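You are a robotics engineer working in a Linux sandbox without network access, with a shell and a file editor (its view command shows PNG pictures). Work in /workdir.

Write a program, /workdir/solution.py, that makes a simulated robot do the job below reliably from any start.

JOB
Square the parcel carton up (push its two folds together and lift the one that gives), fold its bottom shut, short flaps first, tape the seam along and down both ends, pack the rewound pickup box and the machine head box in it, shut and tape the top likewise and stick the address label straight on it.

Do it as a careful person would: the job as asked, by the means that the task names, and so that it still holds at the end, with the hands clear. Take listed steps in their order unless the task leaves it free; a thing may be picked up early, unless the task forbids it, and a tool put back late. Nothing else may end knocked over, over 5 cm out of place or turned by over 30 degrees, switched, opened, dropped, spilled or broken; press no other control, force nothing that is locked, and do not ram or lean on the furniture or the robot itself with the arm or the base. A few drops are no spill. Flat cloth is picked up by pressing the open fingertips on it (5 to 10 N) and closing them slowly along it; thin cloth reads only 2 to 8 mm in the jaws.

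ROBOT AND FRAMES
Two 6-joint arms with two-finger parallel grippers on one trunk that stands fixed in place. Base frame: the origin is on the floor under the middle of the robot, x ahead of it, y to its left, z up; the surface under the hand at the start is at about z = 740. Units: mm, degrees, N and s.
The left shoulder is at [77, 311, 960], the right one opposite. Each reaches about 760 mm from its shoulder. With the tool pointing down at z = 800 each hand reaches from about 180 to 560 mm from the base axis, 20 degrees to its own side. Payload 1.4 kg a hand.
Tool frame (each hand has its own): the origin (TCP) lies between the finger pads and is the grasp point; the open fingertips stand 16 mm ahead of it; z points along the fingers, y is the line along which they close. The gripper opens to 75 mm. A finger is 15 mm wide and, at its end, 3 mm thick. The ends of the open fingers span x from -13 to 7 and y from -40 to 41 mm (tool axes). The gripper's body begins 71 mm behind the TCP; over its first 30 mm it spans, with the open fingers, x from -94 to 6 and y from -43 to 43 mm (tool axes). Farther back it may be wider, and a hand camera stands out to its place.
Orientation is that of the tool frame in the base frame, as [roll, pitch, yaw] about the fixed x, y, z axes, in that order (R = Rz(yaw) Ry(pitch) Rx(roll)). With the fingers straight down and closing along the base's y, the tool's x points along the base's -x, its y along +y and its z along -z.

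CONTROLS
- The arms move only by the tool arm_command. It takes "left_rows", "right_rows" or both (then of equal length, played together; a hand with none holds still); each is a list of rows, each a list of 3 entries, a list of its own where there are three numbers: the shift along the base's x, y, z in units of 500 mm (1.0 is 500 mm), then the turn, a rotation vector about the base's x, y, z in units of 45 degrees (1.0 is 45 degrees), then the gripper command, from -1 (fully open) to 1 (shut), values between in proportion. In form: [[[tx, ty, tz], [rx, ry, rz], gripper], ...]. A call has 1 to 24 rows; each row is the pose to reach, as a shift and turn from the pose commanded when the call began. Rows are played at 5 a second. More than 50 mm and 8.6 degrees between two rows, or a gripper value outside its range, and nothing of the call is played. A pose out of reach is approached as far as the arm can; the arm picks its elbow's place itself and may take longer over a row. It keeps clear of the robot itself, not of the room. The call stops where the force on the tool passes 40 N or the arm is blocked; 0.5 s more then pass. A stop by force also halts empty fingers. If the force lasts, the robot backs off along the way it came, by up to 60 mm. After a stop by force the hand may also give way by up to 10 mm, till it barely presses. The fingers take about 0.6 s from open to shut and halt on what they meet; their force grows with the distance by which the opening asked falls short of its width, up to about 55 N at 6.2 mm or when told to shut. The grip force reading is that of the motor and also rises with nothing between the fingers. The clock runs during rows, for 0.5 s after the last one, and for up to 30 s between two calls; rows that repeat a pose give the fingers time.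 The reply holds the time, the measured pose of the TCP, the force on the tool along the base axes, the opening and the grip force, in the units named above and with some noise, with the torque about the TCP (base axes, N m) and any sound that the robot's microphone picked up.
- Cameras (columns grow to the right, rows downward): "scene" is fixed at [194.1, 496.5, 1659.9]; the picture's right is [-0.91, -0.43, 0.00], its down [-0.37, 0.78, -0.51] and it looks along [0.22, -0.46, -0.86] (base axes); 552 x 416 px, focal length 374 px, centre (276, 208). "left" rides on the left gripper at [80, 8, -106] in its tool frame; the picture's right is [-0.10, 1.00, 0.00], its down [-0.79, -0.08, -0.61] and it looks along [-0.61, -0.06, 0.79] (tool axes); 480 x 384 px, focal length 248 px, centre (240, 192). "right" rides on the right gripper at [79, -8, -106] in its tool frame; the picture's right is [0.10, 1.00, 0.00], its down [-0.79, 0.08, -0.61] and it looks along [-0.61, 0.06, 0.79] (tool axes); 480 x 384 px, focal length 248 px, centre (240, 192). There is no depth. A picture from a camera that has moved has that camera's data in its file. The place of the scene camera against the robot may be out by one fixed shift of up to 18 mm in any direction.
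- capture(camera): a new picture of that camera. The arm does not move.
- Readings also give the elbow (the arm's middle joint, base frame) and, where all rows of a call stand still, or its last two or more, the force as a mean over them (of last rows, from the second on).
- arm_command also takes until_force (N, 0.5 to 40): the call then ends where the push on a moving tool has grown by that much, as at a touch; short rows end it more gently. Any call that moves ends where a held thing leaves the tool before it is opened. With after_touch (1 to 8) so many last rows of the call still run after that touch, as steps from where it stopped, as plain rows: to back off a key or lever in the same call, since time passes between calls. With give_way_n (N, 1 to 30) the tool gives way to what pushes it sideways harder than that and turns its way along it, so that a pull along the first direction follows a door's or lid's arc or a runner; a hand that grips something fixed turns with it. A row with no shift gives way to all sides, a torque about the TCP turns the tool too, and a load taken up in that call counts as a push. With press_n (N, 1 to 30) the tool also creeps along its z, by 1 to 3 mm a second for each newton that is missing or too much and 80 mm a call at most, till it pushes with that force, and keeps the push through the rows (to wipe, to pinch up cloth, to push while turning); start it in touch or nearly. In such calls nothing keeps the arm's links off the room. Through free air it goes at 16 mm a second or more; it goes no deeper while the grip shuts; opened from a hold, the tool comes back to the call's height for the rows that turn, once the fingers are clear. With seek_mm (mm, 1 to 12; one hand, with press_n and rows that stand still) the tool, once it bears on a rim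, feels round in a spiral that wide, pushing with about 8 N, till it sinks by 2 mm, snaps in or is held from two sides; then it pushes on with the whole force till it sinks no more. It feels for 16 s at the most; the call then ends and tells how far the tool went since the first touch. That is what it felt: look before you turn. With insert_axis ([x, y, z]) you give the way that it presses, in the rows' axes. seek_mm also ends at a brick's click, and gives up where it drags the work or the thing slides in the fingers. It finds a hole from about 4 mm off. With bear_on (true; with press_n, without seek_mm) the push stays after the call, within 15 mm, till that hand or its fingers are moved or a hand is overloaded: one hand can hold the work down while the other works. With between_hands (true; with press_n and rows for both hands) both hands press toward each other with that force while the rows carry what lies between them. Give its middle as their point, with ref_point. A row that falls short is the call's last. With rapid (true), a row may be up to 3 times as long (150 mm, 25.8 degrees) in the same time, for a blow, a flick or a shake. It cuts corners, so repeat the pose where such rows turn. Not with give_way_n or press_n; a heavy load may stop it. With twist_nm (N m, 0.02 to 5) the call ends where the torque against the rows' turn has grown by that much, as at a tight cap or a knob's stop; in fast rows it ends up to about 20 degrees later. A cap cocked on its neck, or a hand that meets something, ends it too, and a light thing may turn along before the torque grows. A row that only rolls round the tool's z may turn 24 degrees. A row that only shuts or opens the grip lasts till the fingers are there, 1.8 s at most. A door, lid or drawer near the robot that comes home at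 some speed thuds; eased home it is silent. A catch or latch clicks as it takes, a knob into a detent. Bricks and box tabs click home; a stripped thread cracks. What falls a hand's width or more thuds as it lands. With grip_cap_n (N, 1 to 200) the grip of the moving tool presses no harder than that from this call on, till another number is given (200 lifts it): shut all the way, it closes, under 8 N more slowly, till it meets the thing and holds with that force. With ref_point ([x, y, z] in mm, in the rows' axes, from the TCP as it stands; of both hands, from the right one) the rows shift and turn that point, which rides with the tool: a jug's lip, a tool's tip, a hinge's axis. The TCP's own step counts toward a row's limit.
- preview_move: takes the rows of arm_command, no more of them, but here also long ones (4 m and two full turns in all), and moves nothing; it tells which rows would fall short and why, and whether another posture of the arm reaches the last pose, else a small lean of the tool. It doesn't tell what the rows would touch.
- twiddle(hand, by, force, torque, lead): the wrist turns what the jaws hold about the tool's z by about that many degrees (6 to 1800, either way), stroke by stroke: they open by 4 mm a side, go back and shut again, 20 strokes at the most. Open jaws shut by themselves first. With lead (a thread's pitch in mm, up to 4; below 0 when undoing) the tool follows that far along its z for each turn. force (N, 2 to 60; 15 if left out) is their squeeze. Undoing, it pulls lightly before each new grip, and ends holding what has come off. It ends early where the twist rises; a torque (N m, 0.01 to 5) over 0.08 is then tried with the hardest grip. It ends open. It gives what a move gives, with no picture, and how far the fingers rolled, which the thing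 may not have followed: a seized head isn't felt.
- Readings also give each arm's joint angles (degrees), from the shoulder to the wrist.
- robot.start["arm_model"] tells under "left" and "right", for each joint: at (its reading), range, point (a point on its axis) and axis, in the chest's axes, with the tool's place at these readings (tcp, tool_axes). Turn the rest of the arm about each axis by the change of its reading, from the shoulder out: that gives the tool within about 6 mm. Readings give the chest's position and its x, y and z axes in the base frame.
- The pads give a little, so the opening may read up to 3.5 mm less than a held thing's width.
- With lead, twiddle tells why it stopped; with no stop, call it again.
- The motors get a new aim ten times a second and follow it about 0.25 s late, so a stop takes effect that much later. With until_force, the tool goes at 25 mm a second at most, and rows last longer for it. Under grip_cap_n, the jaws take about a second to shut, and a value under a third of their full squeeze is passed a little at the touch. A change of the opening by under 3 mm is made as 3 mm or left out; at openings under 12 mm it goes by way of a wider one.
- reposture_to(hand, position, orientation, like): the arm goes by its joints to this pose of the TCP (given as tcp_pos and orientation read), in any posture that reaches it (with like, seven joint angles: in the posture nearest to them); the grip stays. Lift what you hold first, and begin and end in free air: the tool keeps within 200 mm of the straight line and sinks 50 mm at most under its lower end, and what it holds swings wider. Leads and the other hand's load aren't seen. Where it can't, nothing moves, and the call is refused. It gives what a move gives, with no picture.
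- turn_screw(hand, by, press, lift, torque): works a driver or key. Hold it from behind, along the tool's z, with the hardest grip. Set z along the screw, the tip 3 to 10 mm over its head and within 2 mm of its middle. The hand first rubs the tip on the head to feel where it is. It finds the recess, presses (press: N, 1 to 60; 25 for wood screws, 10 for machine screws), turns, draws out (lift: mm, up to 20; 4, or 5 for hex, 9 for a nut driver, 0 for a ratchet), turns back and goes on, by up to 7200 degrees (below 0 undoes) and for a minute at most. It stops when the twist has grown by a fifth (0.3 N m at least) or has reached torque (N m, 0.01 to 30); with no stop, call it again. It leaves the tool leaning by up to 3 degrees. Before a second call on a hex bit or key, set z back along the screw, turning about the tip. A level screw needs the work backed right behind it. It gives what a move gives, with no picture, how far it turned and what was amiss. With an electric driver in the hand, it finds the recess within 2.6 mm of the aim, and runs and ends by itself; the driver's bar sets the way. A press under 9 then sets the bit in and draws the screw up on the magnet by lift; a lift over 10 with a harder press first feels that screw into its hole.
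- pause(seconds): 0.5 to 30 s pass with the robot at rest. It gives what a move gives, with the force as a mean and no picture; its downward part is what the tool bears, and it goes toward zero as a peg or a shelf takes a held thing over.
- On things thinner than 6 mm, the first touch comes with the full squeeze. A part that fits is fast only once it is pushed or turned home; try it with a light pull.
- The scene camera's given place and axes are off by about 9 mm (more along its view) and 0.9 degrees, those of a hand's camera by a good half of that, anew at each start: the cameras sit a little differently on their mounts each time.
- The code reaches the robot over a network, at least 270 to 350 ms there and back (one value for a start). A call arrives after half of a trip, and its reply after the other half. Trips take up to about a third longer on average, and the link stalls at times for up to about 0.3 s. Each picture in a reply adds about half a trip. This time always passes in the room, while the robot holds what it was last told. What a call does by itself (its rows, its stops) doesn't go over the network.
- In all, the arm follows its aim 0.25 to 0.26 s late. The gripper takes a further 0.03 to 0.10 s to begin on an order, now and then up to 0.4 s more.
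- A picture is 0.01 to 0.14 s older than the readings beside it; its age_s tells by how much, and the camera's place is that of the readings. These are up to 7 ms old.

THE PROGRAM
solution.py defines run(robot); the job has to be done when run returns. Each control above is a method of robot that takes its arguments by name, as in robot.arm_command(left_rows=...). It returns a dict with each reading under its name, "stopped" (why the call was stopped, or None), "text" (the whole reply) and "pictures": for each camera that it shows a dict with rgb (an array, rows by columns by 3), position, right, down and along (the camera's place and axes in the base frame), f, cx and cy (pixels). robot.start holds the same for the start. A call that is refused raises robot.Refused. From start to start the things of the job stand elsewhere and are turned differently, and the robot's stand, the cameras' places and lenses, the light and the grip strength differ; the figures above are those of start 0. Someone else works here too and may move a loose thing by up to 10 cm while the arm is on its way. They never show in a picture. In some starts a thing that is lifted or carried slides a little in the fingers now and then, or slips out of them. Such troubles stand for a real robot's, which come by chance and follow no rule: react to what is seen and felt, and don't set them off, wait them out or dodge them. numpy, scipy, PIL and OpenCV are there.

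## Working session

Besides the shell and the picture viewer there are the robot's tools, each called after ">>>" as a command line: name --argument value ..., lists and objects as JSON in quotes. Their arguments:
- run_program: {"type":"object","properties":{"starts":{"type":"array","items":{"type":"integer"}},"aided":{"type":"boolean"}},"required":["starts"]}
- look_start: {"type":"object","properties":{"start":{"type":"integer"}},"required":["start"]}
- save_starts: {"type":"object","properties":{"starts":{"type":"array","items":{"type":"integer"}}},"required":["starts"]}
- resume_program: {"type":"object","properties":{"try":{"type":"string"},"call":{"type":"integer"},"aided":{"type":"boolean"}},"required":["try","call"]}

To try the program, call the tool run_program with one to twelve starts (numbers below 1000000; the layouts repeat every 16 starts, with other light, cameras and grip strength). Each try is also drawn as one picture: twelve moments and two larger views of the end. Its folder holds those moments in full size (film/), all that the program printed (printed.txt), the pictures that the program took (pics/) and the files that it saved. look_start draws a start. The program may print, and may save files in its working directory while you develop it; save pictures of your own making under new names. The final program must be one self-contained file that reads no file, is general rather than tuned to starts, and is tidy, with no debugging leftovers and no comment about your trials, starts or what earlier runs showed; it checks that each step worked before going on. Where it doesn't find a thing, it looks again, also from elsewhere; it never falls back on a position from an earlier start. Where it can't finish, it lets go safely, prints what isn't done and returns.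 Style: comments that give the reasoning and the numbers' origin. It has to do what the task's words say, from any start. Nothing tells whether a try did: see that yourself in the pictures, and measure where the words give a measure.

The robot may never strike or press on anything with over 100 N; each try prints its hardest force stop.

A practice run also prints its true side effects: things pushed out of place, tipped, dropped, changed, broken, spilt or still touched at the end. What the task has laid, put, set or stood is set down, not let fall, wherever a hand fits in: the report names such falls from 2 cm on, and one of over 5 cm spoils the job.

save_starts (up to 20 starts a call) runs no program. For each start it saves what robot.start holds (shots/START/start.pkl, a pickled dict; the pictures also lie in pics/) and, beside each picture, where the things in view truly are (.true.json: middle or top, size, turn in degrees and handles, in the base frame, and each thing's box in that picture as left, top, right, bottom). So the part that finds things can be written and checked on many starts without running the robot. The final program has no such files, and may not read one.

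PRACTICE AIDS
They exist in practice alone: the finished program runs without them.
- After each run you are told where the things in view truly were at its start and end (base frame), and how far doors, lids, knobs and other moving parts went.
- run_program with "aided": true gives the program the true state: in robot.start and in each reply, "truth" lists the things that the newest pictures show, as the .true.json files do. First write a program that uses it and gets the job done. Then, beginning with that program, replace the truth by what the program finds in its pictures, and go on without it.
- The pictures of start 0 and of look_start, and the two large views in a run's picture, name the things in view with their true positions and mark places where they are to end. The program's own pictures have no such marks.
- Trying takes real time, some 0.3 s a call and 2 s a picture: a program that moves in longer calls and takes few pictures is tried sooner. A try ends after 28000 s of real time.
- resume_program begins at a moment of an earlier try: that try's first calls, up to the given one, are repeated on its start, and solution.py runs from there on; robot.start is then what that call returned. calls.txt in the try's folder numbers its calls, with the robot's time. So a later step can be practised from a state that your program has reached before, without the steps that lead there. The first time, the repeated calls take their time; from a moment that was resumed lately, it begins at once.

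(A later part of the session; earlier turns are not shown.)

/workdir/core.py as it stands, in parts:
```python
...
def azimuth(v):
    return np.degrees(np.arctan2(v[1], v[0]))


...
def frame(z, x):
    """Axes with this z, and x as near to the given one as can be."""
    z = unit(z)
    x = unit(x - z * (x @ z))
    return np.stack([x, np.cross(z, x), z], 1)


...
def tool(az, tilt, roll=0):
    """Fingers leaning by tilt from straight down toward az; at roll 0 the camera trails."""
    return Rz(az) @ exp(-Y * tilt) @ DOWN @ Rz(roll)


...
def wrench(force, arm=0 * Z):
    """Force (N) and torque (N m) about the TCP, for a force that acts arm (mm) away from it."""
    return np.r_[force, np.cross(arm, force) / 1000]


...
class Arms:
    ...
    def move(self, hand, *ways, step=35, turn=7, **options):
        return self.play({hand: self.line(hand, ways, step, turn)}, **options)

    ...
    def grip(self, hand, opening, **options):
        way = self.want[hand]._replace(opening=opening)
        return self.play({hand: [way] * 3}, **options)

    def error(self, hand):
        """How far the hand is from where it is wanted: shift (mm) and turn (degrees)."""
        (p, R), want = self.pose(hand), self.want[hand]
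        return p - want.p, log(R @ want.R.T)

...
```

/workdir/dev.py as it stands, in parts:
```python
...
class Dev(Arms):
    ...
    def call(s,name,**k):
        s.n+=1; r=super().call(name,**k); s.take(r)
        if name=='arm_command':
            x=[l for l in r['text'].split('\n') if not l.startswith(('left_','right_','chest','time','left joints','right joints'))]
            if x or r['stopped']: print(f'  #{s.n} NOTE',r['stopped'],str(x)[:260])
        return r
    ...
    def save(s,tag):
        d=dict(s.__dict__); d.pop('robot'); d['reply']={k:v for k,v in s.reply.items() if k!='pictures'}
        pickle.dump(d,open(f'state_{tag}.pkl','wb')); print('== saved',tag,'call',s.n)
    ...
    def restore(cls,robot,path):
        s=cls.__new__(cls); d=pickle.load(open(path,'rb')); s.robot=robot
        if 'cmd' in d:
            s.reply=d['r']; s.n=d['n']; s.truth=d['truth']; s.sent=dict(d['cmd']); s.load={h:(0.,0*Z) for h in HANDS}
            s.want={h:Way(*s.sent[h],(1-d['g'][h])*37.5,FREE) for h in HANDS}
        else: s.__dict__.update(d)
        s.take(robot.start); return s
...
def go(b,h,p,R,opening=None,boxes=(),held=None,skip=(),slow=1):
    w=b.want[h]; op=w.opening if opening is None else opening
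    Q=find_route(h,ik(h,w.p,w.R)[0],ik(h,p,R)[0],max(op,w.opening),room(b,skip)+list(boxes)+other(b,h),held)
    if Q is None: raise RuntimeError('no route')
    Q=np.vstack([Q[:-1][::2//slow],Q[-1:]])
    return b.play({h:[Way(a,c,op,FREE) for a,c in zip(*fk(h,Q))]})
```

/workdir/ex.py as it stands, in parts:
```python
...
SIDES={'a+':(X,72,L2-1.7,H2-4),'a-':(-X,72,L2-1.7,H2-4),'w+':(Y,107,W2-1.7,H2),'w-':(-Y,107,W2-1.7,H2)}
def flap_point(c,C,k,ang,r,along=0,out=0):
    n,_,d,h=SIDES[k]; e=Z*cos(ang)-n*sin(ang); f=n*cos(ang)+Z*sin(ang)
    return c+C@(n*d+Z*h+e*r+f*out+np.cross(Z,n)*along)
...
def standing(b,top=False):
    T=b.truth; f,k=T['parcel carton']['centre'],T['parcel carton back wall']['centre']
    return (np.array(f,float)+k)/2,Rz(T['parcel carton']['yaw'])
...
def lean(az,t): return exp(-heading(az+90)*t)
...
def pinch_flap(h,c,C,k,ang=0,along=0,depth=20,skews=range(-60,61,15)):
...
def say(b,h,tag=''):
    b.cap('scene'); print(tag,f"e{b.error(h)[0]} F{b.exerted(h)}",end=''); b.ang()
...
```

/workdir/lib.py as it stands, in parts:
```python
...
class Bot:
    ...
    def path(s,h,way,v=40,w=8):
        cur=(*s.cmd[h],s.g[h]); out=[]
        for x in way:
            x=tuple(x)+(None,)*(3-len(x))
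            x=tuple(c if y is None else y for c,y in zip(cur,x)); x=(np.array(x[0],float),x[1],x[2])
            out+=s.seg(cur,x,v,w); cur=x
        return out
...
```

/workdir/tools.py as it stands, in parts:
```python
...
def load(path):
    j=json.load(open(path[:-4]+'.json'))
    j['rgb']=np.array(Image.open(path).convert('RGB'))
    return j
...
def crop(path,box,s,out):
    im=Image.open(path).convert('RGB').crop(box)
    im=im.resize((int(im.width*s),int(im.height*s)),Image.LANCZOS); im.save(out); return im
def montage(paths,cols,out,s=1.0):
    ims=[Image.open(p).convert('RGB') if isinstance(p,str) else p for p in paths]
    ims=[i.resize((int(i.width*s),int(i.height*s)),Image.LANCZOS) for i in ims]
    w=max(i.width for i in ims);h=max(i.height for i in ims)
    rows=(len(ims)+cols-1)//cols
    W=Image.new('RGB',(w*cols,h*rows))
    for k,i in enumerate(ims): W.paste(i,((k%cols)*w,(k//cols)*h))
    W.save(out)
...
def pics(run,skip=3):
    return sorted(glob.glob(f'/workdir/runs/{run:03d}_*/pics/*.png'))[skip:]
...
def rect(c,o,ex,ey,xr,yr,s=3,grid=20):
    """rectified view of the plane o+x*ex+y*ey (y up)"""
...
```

View /workdir/start0/pics/000_scene.png

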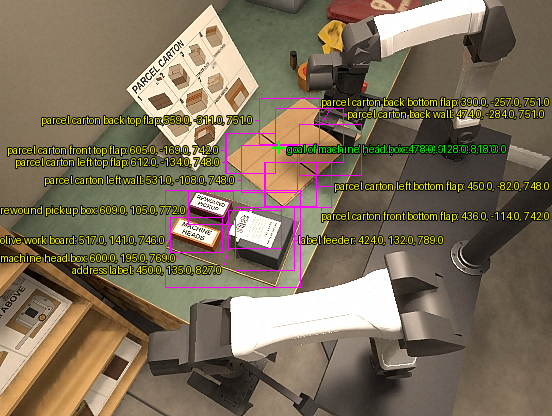

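```bash
cd /workdir; cat runs/035_start3/printed.txt | cut -c1-220; python3 -c "
from tools import *
montage([crop(p,(130,40,420,290),1.5,'v/x.png') for p in ['runs/035_start3/pics/146_scene.png','runs/035_start3/pics/149_scene.png','runs/035_start3/pics/151_scene.png']],3,'v/a.png')"
python3 -c "
import json
for t in json.load(open('/workdir/shots/3/pics/000_scene.true.json'))['things']: print(t)
" | cut -c1-330
```

```text
30 e[ 0.5 10.4  8.7] F[ 0.1 -1.1 -5.1]    bB=-5 lB=18 lW=87 rB=68 [311, -201, 866] -88.0 90
55 e[-2.4  0.3  4.4] F[ 0.4  1.4 -5.7]    bB=-5 lB=53 lW=87 rB=68 [311, -201, 866] -88.0 90
up e[-0.7  0.3 -0.1] F[ 0.1 -0.4 -0. ]    bB=-5 lB=25 lW=87 rB=68 [311, -201, 866] -88.0 90
90 e[-2.1 -2.2 -1.8] F[ 0.3  0.8 -3.2]    bB=-5 lB=89 lW=87 rB=68 [311, -196, 866] -88.0 90
125 e[-2.1 -3.2 -2. ] F[ 0.3  1.5 -4.4]    bB=-5 lB=120 lW=87 rB=78 [311, -196, 866] -88.0 90
up e[-0.2  0.5  0.7] F[ 0.   0.  -0.2]    bB=-5 lB=64 lW=87 rB=68 [311, -191, 866] -89.0 90
== saved short call 111
  UNREACHABLE right 19 20 [19. 17. 82. 95.  5. 17.] -7.0
  UNREACHABLE right 0 11 [19. 16. 84. 94.  5. 17.] -6.0
30 e[-8.2 17.1 29. ] F[ -3.8  -1.7 -23.3]    bB=-5 lB=64 lW=87 rB=68 [310, -192, 866] -88.0 90
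  UNREACHABLE right 0 6 [17. 26. 78. 91.  4. 15.] -3.0
55 e[-14.1  17.3  46. ] F[ -5.8  -1.  -30.4]    bB=-5 bT=6 fB=7 fT=-6 lB=64 lW=90 rB=68 [319, -191, 866] -88.0 90
  UNREACHABLE right 4 5 [17. 24. 72. 98.  4. 16.] -10.0
up e[19.7 16.2 -4.1] F[ 2.5 -1.2 -3.5]    bB=-5 bT=5 fB=6 lB=64 lW=90 rB=68 [324, -194, 866] -89.0 90
== saved long call 118
{'name': 'parcel carton', 'centre': [375.0, -42.0, 742.0], 'size': [220.0, 101.0, 4.0], 'yaw': -99.0, 'tilt': 0, 'foot_top_z': [740.0, 743.0]}
{'name': 'rewound pickup box', 'centre': [441.0, 300.0, 772.0], 'size': [110.0, 52.0, 40.0], 'yaw': 10.0, 'tilt': 0, 'foot_top_z': [752.0, 792.0], 'box': [148, 219, 169, 234]}
{'name': 'parcel carton inside', 'top': [331.0, -35.0, 818.0], 'size': [208.0, 138.0], 'yaw': -99.0}
{'name': 'machine head box', 'centre': [458.0, 211.0, 769.0], 'size': [125.0, 50.0, 35.0], 'yaw': 10.0, 'tilt': 0, 'foot_top_z': [752.0, 787.0], 'box': [183, 178, 211, 229]}
{'name': 'address label', 'centre': [602.0, 283.0, 827.0], 'size': [76.0, 114.0, 0.0], 'yaw': -80.0, 'tilt': 0, 'foot_top_z': [826.0, 828.0], 'box': [139, 104, 181, 147]}
{'name': 'parcel carton front bottom flap', 'centre': [288.0, -28.0, 742.0], 'handles': [[264.0, 12.0, 742.0]], 'moves': 'turns', 'axis': [0.16, 0.99, 0.0], 'pivot': [325.0, -34.0, 742.0], 'now': 0.0, 'shut_open': [90.0, 0.0], 'box': [254, 264, 357, 305]}
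{'name': 'parcel carton left bottom flap', 'centre': [297.0, 6.0, 748.0], 'handles': [[264.0, -13.0, 749.0]], 'moves': 'turns', 'axis': [-0.16, -0.99, 0.03], 'pivot': [335.0, 0.0, 748.0], 'now': 0.0, 'shut_open': [90.0, 0.0], 'box': [254, 252, 328, 297]}
{'name': 'parcel carton left wall', 'centre': [381.0, -7.0, 748.0], 'moves': 'turns', 'axis': [-0.99, 0.16, 0.0], 'pivot': [369.0, -81.0, 749.0], 'now': 2.0, 'shut_open': [90.0, 0.0], 'box': [258, 210, 332, 262]}
{'name': 'parcel carton back bottom flap', 'centre': [264.0, -176.0, 751.0], 'handles': [[229.0, -206.0, 751.0]], 'moves': 'turns', 'axis': [-0.16, -0.99, 0.0], 'pivot': [302.0, -182.0, 751.0], 'now': 0.0, 'shut_open': [90.0, 0.0], 'box': [326, 263, 432, 315]}
{'name': 'parcel carton back wall', 'centre': [352.0, -190.0, 751.0], 'moves': 'turns', 'axis': [-0.99, 0.16, 0.0], 'pivot': [334.0, -298.0, 749.0], 'now': 178.0, 'shut_open': [90.0, 0.0], 'box': [328, 217, 436, 279]}
{'name': 'parcel carton front top flap', 'centre': [463.0, -56.0, 742.0], 'handles': [[492.0, -60.0, 742.0]], 'moves': 'turns', 'axis': [-0.16, -0.99, 0.0], 'pivot': [425.0, -50.0, 742.0], 'now': 0.0, 'shut_open': [90.0, 0.0], 'box': [272, 177, 338, 217]}
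{'name': 'parcel carton left top flap', 'centre': [465.0, -20.0, 748.0], 'handles': [[494.0, -25.0, 748.0]], 'moves': 'turns', 'axis': [0.16, 0.99, -0.03], 'pivot': [427.0, -14.0, 748.0], 'now': 0.0, 'shut_open': [90.0, 0.0], 'box': [267, 178, 335, 217]}
{'name': 'parcel carton back top flap', 'centre': [439.0, -204.0, 751.0], 'handles': [[469.0, -208.0, 751.0]], 'moves': 'turns', 'axis': [0.16, 0.99, 0.0], 'pivot': [402.0, -198.0, 751.0], 'now': 0.0, 'shut_open': [90.0, 0.0], 'box': [335, 197, 434, 232]}
{'name': 'olive work board', 'centre': [536.0, 271.0, 746.0], 'size': [200.0, 320.0, 12.0], 'yaw': -80.0, 'tilt': 0, 'foot_top_z': [740.0, 752.0], 'box': [130, 101, 226, 246]}
{'name': 'label feeder', 'centre': [628.0, 288.0, 789.0], 'size': [120.0, 118.0, 75.0], 'yaw': -80.0, 'tilt': 0, 'foot_top_z': [752.0, 827.0], 'box': [128, 88, 194, 150]}
{'name': 'red tape gun', 'centre': [434.0, -450.0, 769.0], 'size': [307.0, 125.0, 58.0], 'yaw': -22.0, 'tilt': 0, 'foot_top_z': [740.0, 798.0], 'handles': [[341.0, -431.0, 769.0]], 'box': [474, 150, 549, 214]}
```

View /workdir/v/a.png

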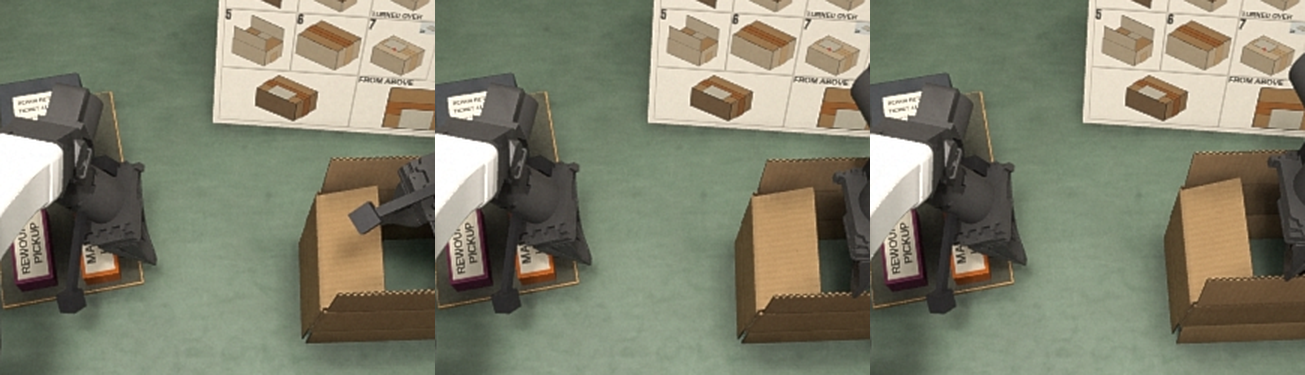

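```bash
cd /workdir; grep -v "^  UNRE" runs/034_start3/printed.txt | cut -c1-200 | tail -22
cat > solution.py <<'E'
import sys; sys.path.insert(0,'/workdir')
from ex import *
def run(robot):
    b=Dev.restore(robot,'/workdir/runs/035_start3/state_short.pkl'); b.verbose=False; h='right'
    c,C=standing(b); yaw=azimuth(C[:,0]); CB=[Box(c,C,(230,160,253))]
    p,R=pinch_flap(h,c,C,'w+',-5,0,22,skews=(-30,-15,0,15,30))
    print(ik(h,p,R)[0])
    go(b,h,p-R[:,2]*45,R,30,CB); b.move(h,Way(p),step=15); b.grip(h,0); say(b,h,'pinched'); b.save('lp')
    H=flap_point(c,C,'w+',0,0); ax=C[:,0]
    for a,M,F in [(5,.1,3),(12,.25,5),(20,.4,7),(30,.6,10),(40,.6,10)]:
        T=exp(ax*(a+5)); q=H+T@(p-H)
        w=wrench(-F*Z,c-q); w[3:]+=ax*0
        w=wrench(-F*Z,H-q); w[3:]+=ax*M
        b.move(h,Way(q,T@R,None,w),step=8,turn=3); say(b,h,f'{a} {b.error(h)[1]}')
E
```

```text
30 e[ 3.5 -6.9  8.9] F[-0.3  0.2 -6.2]    fT=3 lW=85 rB=24 [312, -149, 866] -88.0 90
55 e[ 3.6 -1.5  2. ] F[-0.5 -0.1 -4.1]    bB=-4 lW=85 rB=54 [312, -143, 866] -88.0 90
90 e[-2.5 -9.2  7.1] F[ 0.9  0.6 -7.7]    bB=-5 lW=85 rB=59 [312, -118, 866] -88.0 90
up e[ 1.7 -1.6 -2.9] F[-1.   1.3  1.7]    bB=-5 lW=81 rB=30 [312, -100, 866] -88.0 90
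== saved one call 77
90 e[ 2.9  3.5 -0.3] F[-0.3 -0.9 -3.2]    bB=-5 lW=87 rB=90 [321, -105, 866] -92.0 90
120 e[ 1.8  2.7 -4.3] F[-0.4 -0.8 -2.4]    bB=-5 lW=88 rB=118 [321, -105, 866] -92.0 90
150 e[-6.9 -9.5 -9. ] F[-0.  -0.6  0.2]    bB=-5 lW=87 rB=66 [313, -152, 866] -89.0 90
up e[ 7.3  2.6 -1.3] F[-0.4  0.   0.5]    bB=-5 lW=87 rB=66 [313, -152, 866] -89.0 90
90 e[ 1.   0.1 -4.1] F[-0.3 -0.  -1.4]    bB=-5 lW=88 rB=93 [313, -153, 866] -89.0 90
120 e[-0.5  1.4 -3.1] F[ 0.1 -0.7 -3.1]    bB=-5 lW=88 rB=119 [313, -153, 866] -89.0 90
150 e[-7.  -9.3 -7. ] F[-0.1 -0.5 -0.5]    bB=-5 lW=87 rB=69 [311, -201, 866] -88.0 90
wait e[ -7.7 -10.1  -8. ] F[-0.1 -0.3  0.1]    bB=-5 lW=87 rB=69 [311, -201, 866] -88.0 90
up e[ 2.1 -0.9 -1.6] F[-0.4  0.3  1. ]    bB=-5 lW=87 rB=69 [311, -201, 866] -88.0 90
 e[ 2.4 -1.  -1.3] F[-0.4  0.3  0.8]    bB=-5 lW=87 rB=69 [311, -201, 866] -88.0 90
== saved two call 97
```

>>> resume_program --try "035_start3" --call 111 --aided true

```text
start 3: the program ran to its end; ended at 246 s after 14 calls; force stops 0; side effects: parcel back bottom is still touched; picture: runs/036_start3/film.png
truly, at the start (base frame, mm): parcel carton middle [375.0, -42.0, 742.0], turned -99.0 degrees; rewound pickup box middle [441.0, 300.0, 772.0], turned 10.0 degrees; parcel carton inside top [331.0, -35.0, 818.0], turned -99.0 degrees; machine head box middle [458.0, 211.0, 769.0], turned 10.0 degrees; address label middle [602.0, 283.0, 827.0], turned -80.0 degrees; parcel carton front bottom flap middle [288.0, -28.0, 742.0], turned to 0.0 degrees (shut 90.0, open 0.0); parcel carton left bottom flap middle [297.0, 6.0, 748.0], turned to 0.0 degrees (shut 90.0, open 0.0); parcel carton left wall middle [381.0, -7.0, 748.0], turned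 to 2.0 degrees (shut 90.0, open 0.0); parcel carton back bottom flap middle [264.0, -176.0, 751.0], turned to 0.0 degrees (shut 90.0, open 0.0); parcel carton back wall middle [352.0, -190.0, 751.0], turned to 178.0 degrees (shut 90.0, open 0.0); parcel carton front top flap middle [463.0, -56.0, 742.0], turned to 0.0 degrees (shut 90.0, open 0.0); parcel carton left top flap middle [465.0, -20.0, 748.0], turned to 0.0 degrees (shut 90.0, open 0.0); parcel carton back top flap middle [439.0, -204.0, 751.0], turned to 0.0 degrees (shut 90.0, open 0.0); olive work board middle [536.0, 271.0, 746.0], turned -80.0 degrees; label feeder middle [628.0, 288.0, 789.0], turned -80.0 degrees; red tape gun middle [434.0, -450.0, 769.0], turned -22.0 degrees
truly, at the end (base frame, mm): parcel carton middle [298.0, -166.0, 866.0], turned -89.0 degrees; rewound pickup box middle [441.0, 300.0, 772.0], turned 10.0 degrees; parcel carton inside top [375.0, -165.0, 911.0], turned -89.0 degrees; machine head box middle [458.0, 211.0, 769.0], turned 10.0 degrees; address label middle [602.0, 283.0, 827.0], turned -80.0 degrees; parcel carton back bottom flap middle [452.0, -171.0, 955.0], turned to 0.1 degrees (shut 90.0, open 0.0); parcel carton right bottom flap middle [377.0, -245.0, 927.0], turned to 68.3 degrees (shut 90.0, open 0.0); parcel carton back wall middle [452.0, -171.0, 866.0], turned to 92.7 degrees (shut 90.0, open 0.0); parcel carton left bottom flap middle [372.0, -91.0, 930.0], turned to 63.6 degrees (shut 90.0, open 0.0); parcel carton front bottom flap middle [298.0, -166.0, 955.0], turned to -0.3 degrees (shut 90.0, open 0.0); parcel carton right wall middle [376.0, -280.0, 866.0], turned to 87.3 degrees (shut 90.0, open 0.0); parcel carton left wall middle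 [373.0, -57.0, 866.0], turned to 87.3 degrees (shut 90.0, open 0.0); parcel carton left top flap middle [373.0, -57.0, 781.0], turned to 0.6 degrees (shut 90.0, open 0.0); parcel carton back top flap middle [455.0, -171.0, 778.0], turned to -4.6 degrees (shut 90.0, open 0.0); olive work board middle [536.0, 271.0, 746.0], turned -80.0 degrees; parcel carton front top flap middle [301.0, -166.0, 778.0], turned to 4.4 degrees (shut 90.0, open 0.0)
truly, parts that move: parcel carton front bottom flap turns from 90 (shut) to 0 (open) degrees: 0 at the start, -0.3 to 0.7 on the way, -0.3 at the end; parcel carton left bottom flap turns from 90 (shut) to 0 (open) degrees: 0 at the start, -0.3 to 119.6 on the way, 63.6 at the end; parcel carton left wall turns from 90 (shut) to 0 (open) degrees: 2 at the start, 2 to 92.5 on the way, 87.3 at the end; parcel carton back bottom flap turns from 90 (shut) to 0 (open) degrees: 0 at the start, -5.6 to 0.4 on the way, 0.1 at the end; parcel carton back wall turns from 90 (shut) to 0 (open) degrees: 178 at the start, 87.5 to 178 on the way, 92.7 at the end; parcel carton front top flap turns from 90 (shut) to 0 (open) degrees: 0 at the start, 0 to 4.4 on the way, 4.4 at the end; parcel carton left top flap turns from 90 (shut) to 0 (open) degrees: 0 at the start, 0 to 0.7 on the way, 0.6 at the end; parcel carton back top flap turns from 90 (shut) to 0 (open) degrees: 0 at the start, -4.6 to 0.9 on the way, -4.6 at the end
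right pinch (np.float64(-6.038475772933719), 30, -1)
[-1.7 36.  69.6 80.9 29.7 86.9]
  UNREACHABLE right 15 16 [-5. 39. 56. 93. 29. 83.] -5.0
  UNREACHABLE right 0 3 [-4. 38. 61. 89. 29. 85.] -1.0
pinched e[11.4  0.7 33.6] F[-0.5  3.7 -9.1]    bB=-5 lB=64 lW=87 rB=68 [312, -166, 872] -89.0 92
== saved lp call 115
5 [ 3.5 -7.1 -0.8] e[19.1  0.8 31.1] F[ -0.9   2.6 -10. ]    bB=-5 lB=64 lW=87 rB=68 [312, -166, 873] -89.0 92
12 [ 2.6 -7.9 -0.2] e[22.6  0.7 30.8] F[ -0.5   2.  -10.7]    bB=-5 lB=64 lW=87 rB=68 [312, -166, 872] -89.0 92
20 [ 1.3 -8.8  0.6] e[23.6  0.4 26.7] F[ -1.2   0.6 -10.4]    bB=-6 lB=64 lW=87 rB=68 [302, -165, 866] -89.0 90
30 [-0.1 -9.7  0.9] e[24.9  0.8 28. ] F[ -1.9  -0.7 -11.8]    lB=64 lW=87 rB=68 [302, -165, 866] -89.0 90
40 [ -1.2 -10.2   0.3] e[27.  -0.7 31.6] F[ -3.9  -1.9 -11.1]    bT=-5 fT=4 lB=64 lW=87 rB=68 [298, -166, 866] -89.0 90
```

```bash
cd /workdir; python3 -c "
from tools import *
f=pics(36,0); print(f)
montage([crop(p,(200,40,552,330),1.3,'v/x.png') for p in [f[-6],f[-1]]],2,'v/a.png')"; cat runs/036_start3/calls.txt | tail -15 | cut -c1-200
```

```text
['/workdir/runs/036_start3/pics/149_scene.png', '/workdir/runs/036_start3/pics/153_scene.png', '/workdir/runs/036_start3/pics/155_scene.png', '/workdir/runs/036_start3/pics/157_scene.png', '/workdir/runs/036_start3/pics/159_scene.png', '/workdir/runs/036_start3/pics/161_scene.png', '/workdir/runs/036_start3/pics/163_scene.png']
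111 227.4 s capture
112 231.7 s arm_command
113 233.1 s arm_command
114 234.8 s arm_command
115 235.1 s capture
116 237.0 s arm_command
117 237.3 s capture
118 239.0 s arm_command
119 239.3 s capture
120 240.9 s arm_command
121 241.3 s capture
122 243.2 s arm_command
123 243.6 s capture
124 245.4 s arm_command
125 245.8 s capture
```

View /workdir/v/a.png

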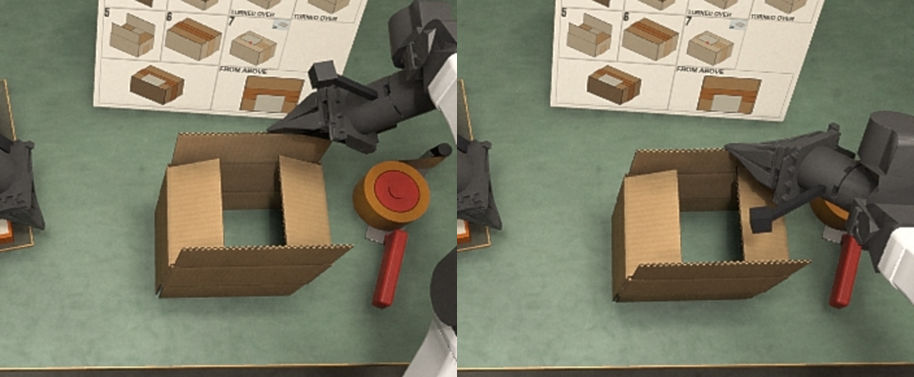

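```bash
cd /workdir; cat tab.py | head -40; python3 - <<'E'
import json,glob,numpy as np
for s in range(16):
    T={}
    for f in glob.glob(f'/workdir/shots/{s}/pics/*.true.json'):
        for t in json.load(open(f))['things']: T[t['name']]=t
    g=lambda n:(lambda t:f"({t['centre'][0]:.0f},{t['centre'][1]:.0f},{t['yaw']:.0f})" if t else '-')(T.get(n))
    c=json.load(open(f'/workdir/shots/{s}/pics/000_scene.json'))
    print(s,'cart',g('parcel carton'),'gun',g('red tape gun'),'board',g('olive work board'),'pick',g('rewound pickup box'),'mach',g('machine head box'),'lab',g('address label'),'leaf',g('carton leaflet'),'cam',np.round(c['position']))
E
```

```text
import json,glob,pickle
for i in range(16):
    th={}
    for c in ('scene','left','right'):
        for t in json.load(open(f'shots/{i}/pics/000_{c}.true.json'))['things']:
            th[t['name']]=t
    d=pickle.load(open(f'shots/{i}/start.pkl','rb'))
    print('---',i,d['left_tcp_pos'],d['right_tcp_pos'],d['chest position'],'cam',[round(float(x)) for x in d['pictures']['scene']['position']],round(d['pictures']['scene']['f']))
    for n,t in th.items():
        if 'flap' in n or 'wall' in n:
            if i not in (3,12): continue
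        t=dict(t); t.pop('box',0); t.pop('name')
        if i not in (3,12):
            if 'board' in n: continue
            print('  ',n,t.get('centre',t.get('top')),t.get('size'),t.get('yaw'))
        else: print('  ',n,t)
0 cart - gun - board (517,141,96) pick (609,105,-174) mach (600,195,-174) lab (450,135,96) leaf - cam [ 194.  496. 1660.]
1 cart - gun - board (428,94,126) pick (526,109,-144) mach (473,182,-144) lab (374,55,126) leaf (738,-289,-91) cam [ 151.  199. 1790.]
2 cart - gun - board (498,157,-4) pick (447,72,86) mach (537,66,86) lab (502,223,-4) leaf - cam [ 217. -311. 1796.]
3 cart (375,-42,-99) gun (434,-450,-22) board (536,271,-80) pick (441,300,10) mach (458,211,10) lab (602,283,-80) leaf - cam [  96.   63. 1733.]
4 cart (458,-96,-78) gun (441,-420,-7) board (425,242,21) pick (414,144,111) mach (498,176,111) lab (401,305,21) leaf - cam [ -30.  -44. 2098.]
5 cart - gun - board (434,165,72) pick (504,95,162) mach (531,181,162) lab (370,186,72) leaf - cam [ 120.  298. 2129.]
6 cart (381,-53,-95) gun - board (512,260,-84) pick (420,296,6) mach (429,206,6) lab (579,266,-84) leaf (691,-92,-88) cam [-113. -918. 2092.]
7 cart (463,-60,-76) gun - board - pick (531,327,-8) mach (519,238,-8) lab (679,261,-98) leaf - cam [ 224. -197. 1753.]
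8 cart - gun - board - pick (594,130,28) mach (635,50,28) lab (752,162,-62) leaf - cam [ 550. -897. 1407.]
9 cart (551,-177,-94) gun - board - pick (479,205,-15) mach (455,118,-15) lab (617,121,-105) leaf - cam [ 303.  229. 1801.]
10 cart - gun - board - pick (610,256,-147) mach (561,332,-147) lab (456,210,123) leaf - cam [  67. -651. 1445.]
11 cart - gun - board (454,218,172) pick (510,299,-98) mach (421,311,-98) lab (445,152,172) leaf - cam [ 220.  225. 1792.]
12 cart - gun (428,-630,0) board (398,73,41) pick (421,-23,131) mach (490,36,131) lab (354,124,41) leaf (728,-310,-90) cam [ 185. -142. 1829.]
13 cart (493,-21,-90) gun - board - pick (606,382,-90) mach (516,382,-90) lab (561,227,180) leaf - cam [ 215.  239. 1814.]
14 cart - gun - board (436,182,179) pick (482,269,-91) mach (393,271,-91) lab (435,115,179) leaf - cam [ 229. -150. 1806.]
15 cart (468,-90,-68) gun - board - pick (516,191,80) mach (604,175,80) lab (588,335,-10) leaf - cam [ 265.  265. 1779.]
```

```bash
cd /workdir; python3 - <<'E'
from tools import *
ims=[]
for s in range(16):
    c=load(f'shots/{s}/pics/000_scene.png')
    im=rect(c,(0,0,745),(0,-1,0),(1,0,0),(-450,750),(100,850),s=.33,grid=200)
    from PIL import ImageDraw
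    ImageDraw.Draw(im).text((180,230),f'start {s}',fill=(255,255,255)); ims.append(im)
montage(ims,4,'v/a.png')
E
```

```text
(no output)
```

View /workdir/v/a.png

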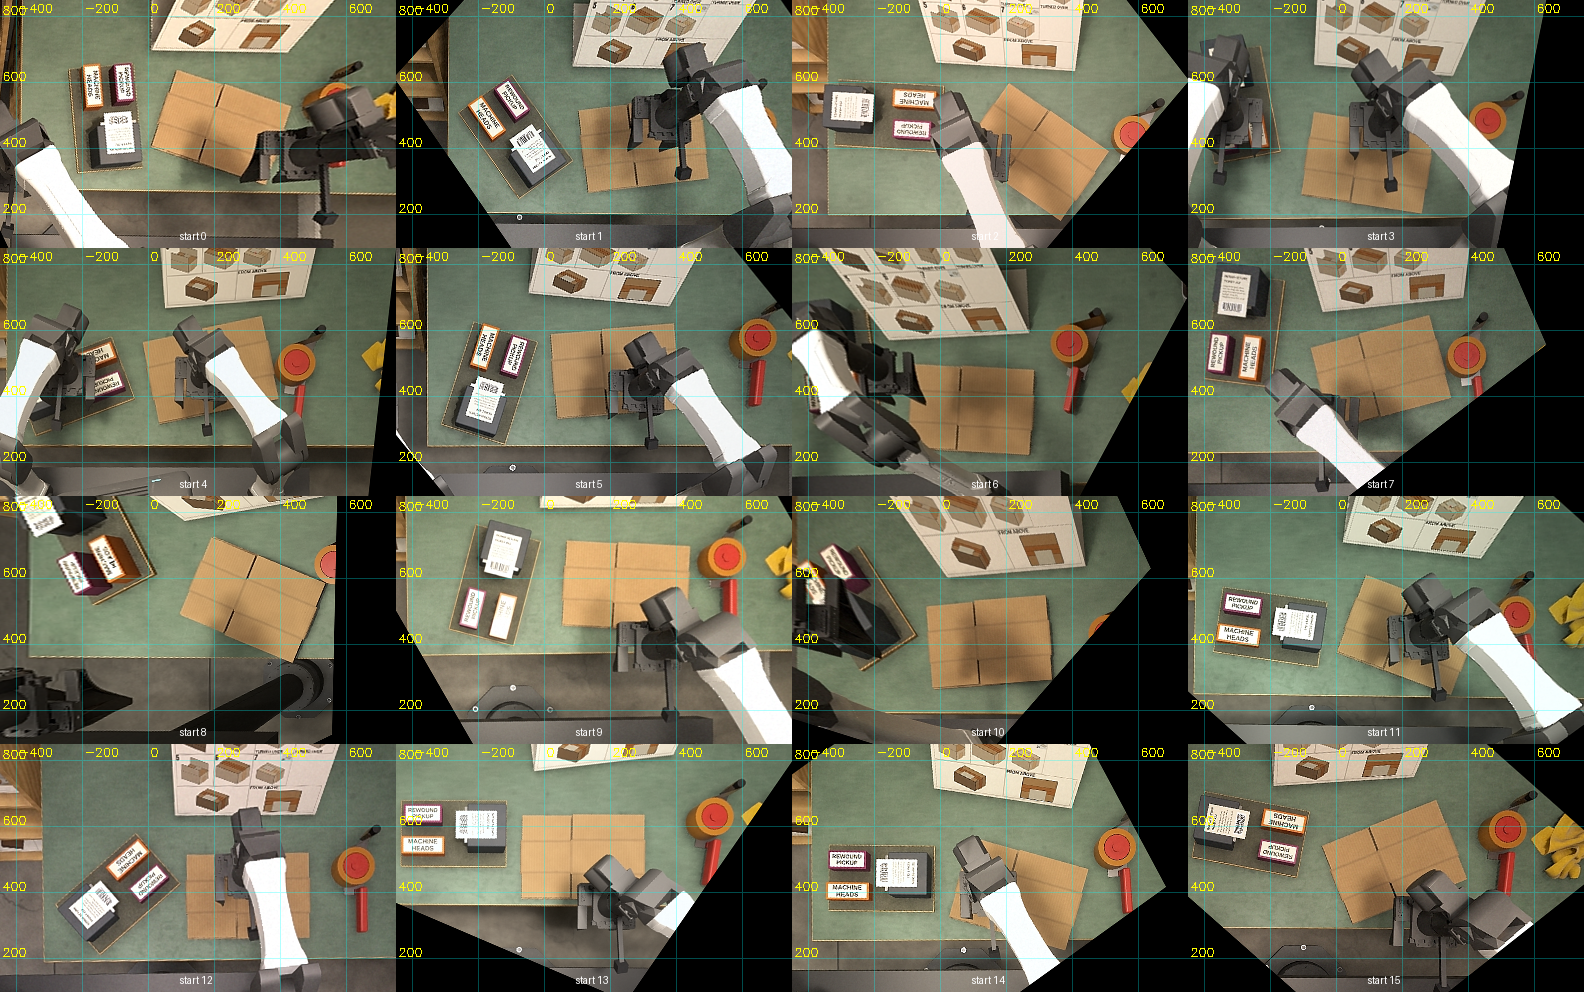

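```bash
cd /workdir; cat >> ex.py <<'E'
def corner_pinch(c,C,k,ang,s,sg=1,along=88,r=56):
    """left hand on the left corner of a long flap"""
    n=C@SIDES[k][0]; e=Z*cos(ang)-n*sin(ang); f=n*cos(ang)+Z*sin(ang); a=C[:,0]
    p=flap_point(c,C,k,ang,r)-a*along; z=-e*cos(s)+a*sin(s)
    return p,frame(z,-e*sg-a*sg)
E
python3 - <<'E'
from ex import *
for c in [V(388,-195,866),V(470,-200,866),V(320,-290,866),V(470,-280,866)]:
  C=Rz(-89)
  for k in('w-','w+'):
    for s in(45,60,75):
        o=[]
        for ang in(0,30,60,90):
            p,R=corner_pinch(c,C,k,ang,s); q,m,_=ik('left',p,R); o.append(round(float(m)))
        print(c[:2],k,s,o,q.round())
E
cat > solution.py <<'E'
import sys; sys.path.insert(0,'/workdir')
from ex import *
def run(robot):
    b=Dev.restore(robot,'/workdir/runs/035_start3/state_short.pkl'); b.verbose=False; h='left'
    c,C=standing(b); yaw=azimuth(C[:,0]); CB=[Box(c,C,(230,160,253))]
    go(b,'right',V(330,-400,1000),tool(0,25),0,CB)
    k='w-'
    p,R=corner_pinch(c,C,k,0,60)
    go(b,h,p-R[:,2]*55,R,50,CB); b.move(h,Way(p),step=15); say(b,h,'at'); b.grip(h,0); say(b,h,'pinched'); b.save('lp')
    H=flap_point(c,C,k,0,0); ax=-C[:,0]
    for a,M,F in [(5,.1,3),(12,.25,5),(20,.4,7),(30,.6,10)]:
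        q,R=corner_pinch(c,C,k,a,60)
        w=wrench(-F*Z,H-q-C[:,0]*60); w[3:]+=ax*M
        b.move(h,Way(q,R,None,w),step=8,turn=3); say(b,h,f'{a} {b.error(h)[1]}')
E
```

```text
[ 388. -195.] w- 45 [55, 20, -13, -74] [-35.  94.  14. 162. -81.  90.]
[ 388. -195.] w- 60 [54, 33, 15, 2] [-33.  62.  84. -56. -86. -90.]
[ 388. -195.] w- 75 [47, 32, 22, 17] [-33.  55. 100. -65. -71. -90.]
[ 388. -195.] w+ 45 [7, 57, 53, 7] [-59.  44. 127. -81.  15.  90.]
[ 388. -195.] w+ 60 [31, 61, 44, 5] [-52.  43. 130. -83.  -7.  90.]
[ 388. -195.] w+ 75 [35, 46, 33, 5] [-45.  43. 130. -83. -29.  90.]
[ 470. -200.] w- 45 [28, -15, -53, -84] [-31.  94.  14. 163. -77.  90.]
[ 470. -200.] w- 60 [48, 18, -9, -2] [-29.  79.  48. -36. -90. -90.]
[ 470. -200.] w- 75 [40, 27, 17, 13] [-29.  67.  73. -49. -75. -90.]
[ 470. -200.] w+ 45 [-26, 28, 50, 16] [-50.  50. 112. -72.   6.  90.]
[ 470. -200.] w+ 60 [-4, 43, 49, 15] [-44.  49. 115. -73. -15.  90.]
[ 470. -200.] w+ 75 [18, 41, 42, 16] [-38.  50. 112. -72. -36.  90.]
[ 320. -290.] w- 45 [37, 15, 0, 1] [-47.  73.  60. -43. -87. -90.]
[ 320. -290.] w- 60 [67, 44, 25, 15] [-46.  63.  81. -54. -73. -90.]
[ 320. -290.] w- 75 [60, 47, 36, 25] [-47.  56.  97. -63. -57. -90.]
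[ 320. -290.] w+ 45 [2, 41, 58, 17] [-73.  51. 110. -71.  29.  90.]
[ 320. -290.] w+ 60 [29, 63, 49, 13] [-68.  48. 117. -75.   9.  90.]
[ 320. -290.] w+ 75 [48, 57, 35, 11] [-62.  47. 120. -77. -12.  90.]
[ 470. -280.] w- 45 [3, -34, -67, -106] [-37.  93.  14. 163. -83.  90.]
[ 470. -280.] w- 60 [30, -1, -19, -10] [-36.  95.  14. -18. -83. -90.]
[ 470. -280.] w- 75 [47, 31, 18, 12] [-36.  78.  49. -37. -68. -90.]
[ 470. -280.] w+ 45 [-47, 3, 45, 28] [-56.  58.  92. -60.  12.  90.]
[ 470. -280.] w+ 60 [-23, 20, 51, 25] [-51.  56.  96. -63.  -8.  90.]
[ 470. -280.] w+ 75 [0, 31, 49, 26] [-46.  57.  96. -62. -28.  90.]
```

>>> resume_program --try "035_start3" --call 111 --aided true

```text
start 3: the program ran to its end; ended at 253 s after 15 calls; force stops 0; side effects: parcel front bottom is still touched; picture: runs/037_start3/film.png
truly, at the start (base frame, mm): parcel carton middle [375.0, -42.0, 742.0], turned -99.0 degrees; rewound pickup box middle [441.0, 300.0, 772.0], turned 10.0 degrees; parcel carton inside top [331.0, -35.0, 818.0], turned -99.0 degrees; machine head box middle [458.0, 211.0, 769.0], turned 10.0 degrees; address label middle [602.0, 283.0, 827.0], turned -80.0 degrees; parcel carton front bottom flap middle [288.0, -28.0, 742.0], turned to 0.0 degrees (shut 90.0, open 0.0); parcel carton left bottom flap middle [297.0, 6.0, 748.0], turned to 0.0 degrees (shut 90.0, open 0.0); parcel carton left wall middle [381.0, -7.0, 748.0], turned to 2.0 degrees (shut 90.0, open 0.0); parcel carton back bottom flap middle [264.0, -176.0, 751.0], turned to 0.0 degrees (shut 90.0, open 0.0); parcel carton back wall middle [352.0, -190.0, 751.0], turned to 178.0 degrees (shut 90.0, open 0.0); parcel carton front top flap middle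 [463.0, -56.0, 742.0], turned to 0.0 degrees (shut 90.0, open 0.0); parcel carton left top flap middle [465.0, -20.0, 748.0], turned to 0.0 degrees (shut 90.0, open 0.0); parcel carton back top flap middle [439.0, -204.0, 751.0], turned to 0.0 degrees (shut 90.0, open 0.0); olive work board middle [536.0, 271.0, 746.0], turned -80.0 degrees; label feeder middle [628.0, 288.0, 789.0], turned -80.0 degrees; red tape gun middle [434.0, -450.0, 769.0], turned -22.0 degrees
truly, at the end (base frame, mm): parcel carton middle [367.0, -201.0, 886.0], turned -84.0 degrees; rewound pickup box middle [441.0, 300.0, 772.0], turned 10.0 degrees; parcel carton inside top [449.0, -191.0, 919.0], turned -84.0 degrees; machine head box middle [458.0, 211.0, 769.0], turned 10.0 degrees; address label middle [602.0, 283.0, 827.0], turned -80.0 degrees; parcel carton left bottom flap middle [443.0, -113.0, 935.0], turned to 64.3 degrees (shut 90.0, open 0.0); parcel carton front bottom flap middle [384.0, -197.0, 973.0], turned to 6.9 degrees (shut 90.0, open 0.0); parcel carton left wall middle [430.0, -82.0, 872.0], turned to 90.2 degrees (shut 90.0, open 0.0); parcel carton back bottom flap middle [534.0, -180.0, 951.0], turned to -4.8 degrees (shut 90.0, open 0.0); parcel carton right bottom flap middle [459.0, -266.0, 937.0], turned to 68.7 degrees (shut 90.0, open 0.0); parcel carton left top flap middle [418.0, -86.0, 788.0], turned to 0.5 degrees (shut 90.0, open 0.0); parcel carton back wall middle [518.0, -184.0, 863.0], turned to 89.8 degrees (shut 90.0, open 0.0); parcel carton front top flap middle [354.0, -205.0, 798.0], turned to 0.6 degrees (shut 90.0, open 0.0); parcel carton right wall middle [455.0, -304.0, 878.0], turned to 90.2 degrees (shut 90.0, open 0.0); parcel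 carton back top flap middle [496.0, -189.0, 778.0], turned to 14.5 degrees (shut 90.0, open 0.0); parcel carton right top flap middle [442.0, -308.0, 794.0], turned to -0.3 degrees (shut 90.0, open 0.0)
truly, parts that move: parcel carton front bottom flap turns from 90 (shut) to 0 (open) degrees: 0 at the start, -0.6 to 6.9 on the way, 6.9 at the end; parcel carton left bottom flap turns from 90 (shut) to 0 (open) degrees: 0 at the start, 0 to 64.3 on the way, 64.3 at the end; parcel carton left wall turns from 90 (shut) to 0 (open) degrees: 2 at the start, 2 to 90.2 on the way, 90.2 at the end; parcel carton back bottom flap turns from 90 (shut) to 0 (open) degrees: 0 at the start, -4.8 to 0 on the way, -4.8 at the end; parcel carton back wall turns from 90 (shut) to 0 (open) degrees: 178 at the start, 89.8 to 178 on the way, 89.8 at the end; parcel carton front top flap turns from 90 (shut) to 0 (open) degrees: 0 at the start, 0 to 0.6 on the way, 0.6 at the end; parcel carton left top flap turns from 90 (shut) to 0 (open) degrees: 0 at the start, 0 to 0.6 on the way, 0.5 at the end; parcel carton back top flap turns from 90 (shut) to 0 (open) degrees: 0 at the start, 0 to 14.5 on the way, 14.5 at the end
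at e[-2.1  2.4 -1.9] F[ 0.2 -0.3 -0.4]    bB=-5 lB=64 lW=87 rB=68 [311, -191, 866] -89.0 90
pinched e[-1.2  1.9 -1.2] F[ 0.2 -0.3 -0.4]    bB=-5 lB=64 lW=87 rB=68 [318, -190, 867] -89.0 90
== saved lp call 118
5 [ 0.1 -0.9 -0.4] e[-3.9  0.8 -1.9] F[-0.6  1.  -2.7]    bB=-5 fB=3 lB=64 lW=88 rB=68 [318, -191, 866] -89.0 90
12 [ 0.1 -2.5 -0.4] e[-1.  -0.7  0.1] F[-1.6  1.4 -4.4]    bB=-5 fB=7 lB=64 lW=90 rB=68 [323, -195, 869] -89.0 91
20 [-0.3 -6.   1.2] e[11.9 -2.3  7.6] F[-3.5  0.5 -7. ]    bB=-5 bT=8 fB=7 lB=64 lW=90 rB=68 [343, -198, 878] -87.0 94
30 [ -0.9 -11.    2.8] e[26.3 -3.5 15.7] F[ -5.6  -0.6 -10.8]    bB=-5 bT=14 fB=7 lB=64 lW=90 rB=69 [367, -201, 886] -84.0 98
```

```bash
cd /workdir
cat > solution.py <<'E'
import sys; sys.path.insert(0,'/workdir')
from ex import *
def run(robot):
    b=Dev.restore(robot,'/workdir/runs/037_start3/state_lp.pkl'); b.verbose=False; h='right'
    c,C=standing(b); yaw=azimuth(C[:,0]); CB=[Box(c,C,(230,160,253))]
    b.move('left',Way(push=wrench(-4*Z,V(20,-20,-20))))
    k='a+'; R=lean(0,8)@tool(yaw+180,0); n=C@SIDES[k][0]; pt=R@V(5,0,16)
    W=lambda th,F,r=60:Way(flap_point(c,C,k,th,r,0,2)-pt,R,0,wrench(-F*(n*cos(th)+Z*sin(th)),pt))
    go(b,h,W(60,0).p+Z*60,R,0,CB)
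    b.move(h,W(66,0),W(80,2),W(95,3),step=8); say(b,h,'95')
    b.call('pause',seconds=20)
    b.move(h,W(80,0),W(60,0),step=8); say(b,h,'after 20 s at 95')
    for th in 110,120,130,140,150:
        b.move(h,W(th-10,3),W(th,3.5),step=8); say(b,h,th)
    b.move(h,*[W(t,0) for t in (130,110,90,70)],step=12); say(b,h,'up')
    b.call('pause',seconds=20); say(b,h,'later')
    b.save('ob')
E
```

```text
(no output)
```

>>> resume_program --try "037_start3" --call 118 --aided true

```text
start 3: the program ran to its end; ended at 314 s after 21 calls; force stops 0; side effects: parcel front bottom is still touched; picture: runs/038_start3/film.png
truly, at the start (base frame, mm): parcel carton middle [375.0, -42.0, 742.0], turned -99.0 degrees; rewound pickup box middle [441.0, 300.0, 772.0], turned 10.0 degrees; parcel carton inside top [331.0, -35.0, 818.0], turned -99.0 degrees; machine head box middle [458.0, 211.0, 769.0], turned 10.0 degrees; address label middle [602.0, 283.0, 827.0], turned -80.0 degrees; parcel carton front bottom flap middle [288.0, -28.0, 742.0], turned to 0.0 degrees (shut 90.0, open 0.0); parcel carton left bottom flap middle [297.0, 6.0, 748.0], turned to 0.0 degrees (shut 90.0, open 0.0); parcel carton left wall middle [381.0, -7.0, 748.0], turned to 2.0 degrees (shut 90.0, open 0.0); parcel carton back bottom flap middle [264.0, -176.0, 751.0], turned to 0.0 degrees (shut 90.0, open 0.0); parcel carton back wall middle [352.0, -190.0, 751.0], turned to 178.0 degrees (shut 90.0, open 0.0); parcel carton front top flap middle [463.0, -56.0, 742.0], turned to 0.0 degrees (shut 90.0, open 0.0); parcel carton left top flap middle [465.0, -20.0, 748.0], turned to 0.0 degrees (shut 90.0, open 0.0); parcel carton back top flap middle [439.0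, -204.0, 751.0], turned to 0.0 degrees (shut 90.0, open 0.0); olive work board middle [536.0, 271.0, 746.0], turned -80.0 degrees; label feeder middle [628.0, 288.0, 789.0], turned -80.0 degrees; red tape gun middle [434.0, -450.0, 769.0], turned -22.0 degrees
truly, at the end (base frame, mm): parcel carton middle [318.0, -190.0, 866.0], turned -89.0 degrees; rewound pickup box middle [441.0, 300.0, 772.0], turned 10.0 degrees; machine head box middle [458.0, 211.0, 769.0], turned 10.0 degrees; address label middle [602.0, 283.0, 827.0], turned -80.0 degrees; parcel carton right bottom flap middle [397.0, -266.0, 918.0], turned to 83.0 degrees (shut 90.0, open 0.0); parcel carton left bottom flap middle [392.0, -115.0, 930.0], turned to 63.6 degrees (shut 90.0, open 0.0); parcel carton front bottom flap middle [317.0, -190.0, 955.0], turned to -0.7 degrees (shut 90.0, open 0.0); parcel carton back bottom flap middle [475.0, -195.0, 955.0], turned to -4.8 degrees (shut 90.0, open 0.0); parcel carton right wall middle [396.0, -304.0, 866.0], turned to 87.2 degrees (shut 90.0, open 0.0); parcel carton back wall middle [472.0, -195.0, 867.0], turned to 92.8 degrees (shut 90.0, open 0.0); parcel carton left wall middle [393.0, -81.0, 866.0], turned to 87.2 degrees (shut 90.0, open 0.0); parcel carton right top flap middle [396.0, -304.0, 782.0], turned to -0.3 degrees (shut 90.0, open 0.0); parcel carton front top flap middle [318.0, -190.0, 778.0], turned to 0.6 degrees (shut 90.0, open 0.0); parcel carton back top flap middle [471.0, -195.0, 778.0], turned to 0.8 degrees (shut 90.0, open 0.0); parcel carton left top flap middle [393.0, -81.0, 782.0], turned to 0.6 degrees (shut 90.0, open 0.0); red tape gun middle [434.0, -450.0, 769.0], turned -22.0 degrees
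truly, parts that move: parcel carton front bottom flap turns from 90 (shut) to 0 (open) degrees: 0 at the start, -0.7 to 0 on the way, -0.7 at the end; parcel carton left bottom flap turns from 90 (shut) to 0 (open) degrees: 0 at the start, 0 to 63.8 on the way, 63.6 at the end; parcel carton left wall turns from 90 (shut) to 0 (open) degrees: 2 at the start, 2 to 87.5 on the way, 87.2 at the end; parcel carton back bottom flap turns from 90 (shut) to 0 (open) degrees: 0 at the start, -4.8 to 0 on the way, -4.8 at the end; parcel carton back wall turns from 90 (shut) to 0 (open) degrees: 178 at the start, 92.5 to 178 on the way, 92.8 at the end; parcel carton front top flap turns from 90 (shut) to 0 (open) degrees: 0 at the start, 0 to 0.6 on the way, 0.6 at the end; parcel carton left top flap turns from 90 (shut) to 0 (open) degrees: 0 at the start, 0 to 0.6 on the way, 0.6 at the end; parcel carton back top flap turns from 90 (shut) to 0 (open) degrees: 0 at the start, 0 to 1 on the way, 0.8 at the end
95 e[-0.1  0.6 -3.1] F[-0.3 -0.5 -1.3]    bB=-5 lB=64 lW=88 rB=95 [318, -190, 866] -89.0 90
after 20 s at 95 e[-0.2  1.5 -3.6] F[-0.5 -0.   1.7]    bB=-5 lB=64 lW=87 rB=68 [318, -190, 866] -89.0 90
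110 e[-1.1 -2.6 -2.3] F[-0.3 -0.6 -2. ]    bB=-5 lB=64 lW=87 rB=109 [318, -190, 866] -89.0 90
120 e[-1.2 -2.3 -0.9] F[-0.3 -1.1 -2.5]    bB=-5 lB=64 lW=87 rB=117 [318, -190, 866] -89.0 90
130 e[-1.3 -2.6 -1.6] F[-0.3 -1.5 -1.7]    bB=-5 lB=64 lW=87 rB=127 [318, -190, 866] -89.0 90
140 e[ 0.7 -3.  -0.8] F[-0.5 -1.9 -1.4]    bB=-5 lB=64 lW=87 rB=137 [318, -190, 866] -89.0 90
150 e[ 0.1 -3.3  0.5] F[-0.  -2.4 -1.8]    bB=-5 lB=64 lW=87 rB=146 [318, -190, 866] -89.0 90
up e[ 0.8  0.7 -5.1] F[-1.1  0.3  2.8]    bB=-5 lB=64 lW=87 rB=83 [318, -190, 866] -89.0 90
later e[ 1.4  0.9 -4.5] F[-1.   0.3  2.5]    bB=-5 lB=64 lW=87 rB=83 [318, -190, 866] -89.0 90
== saved ob call 139
```

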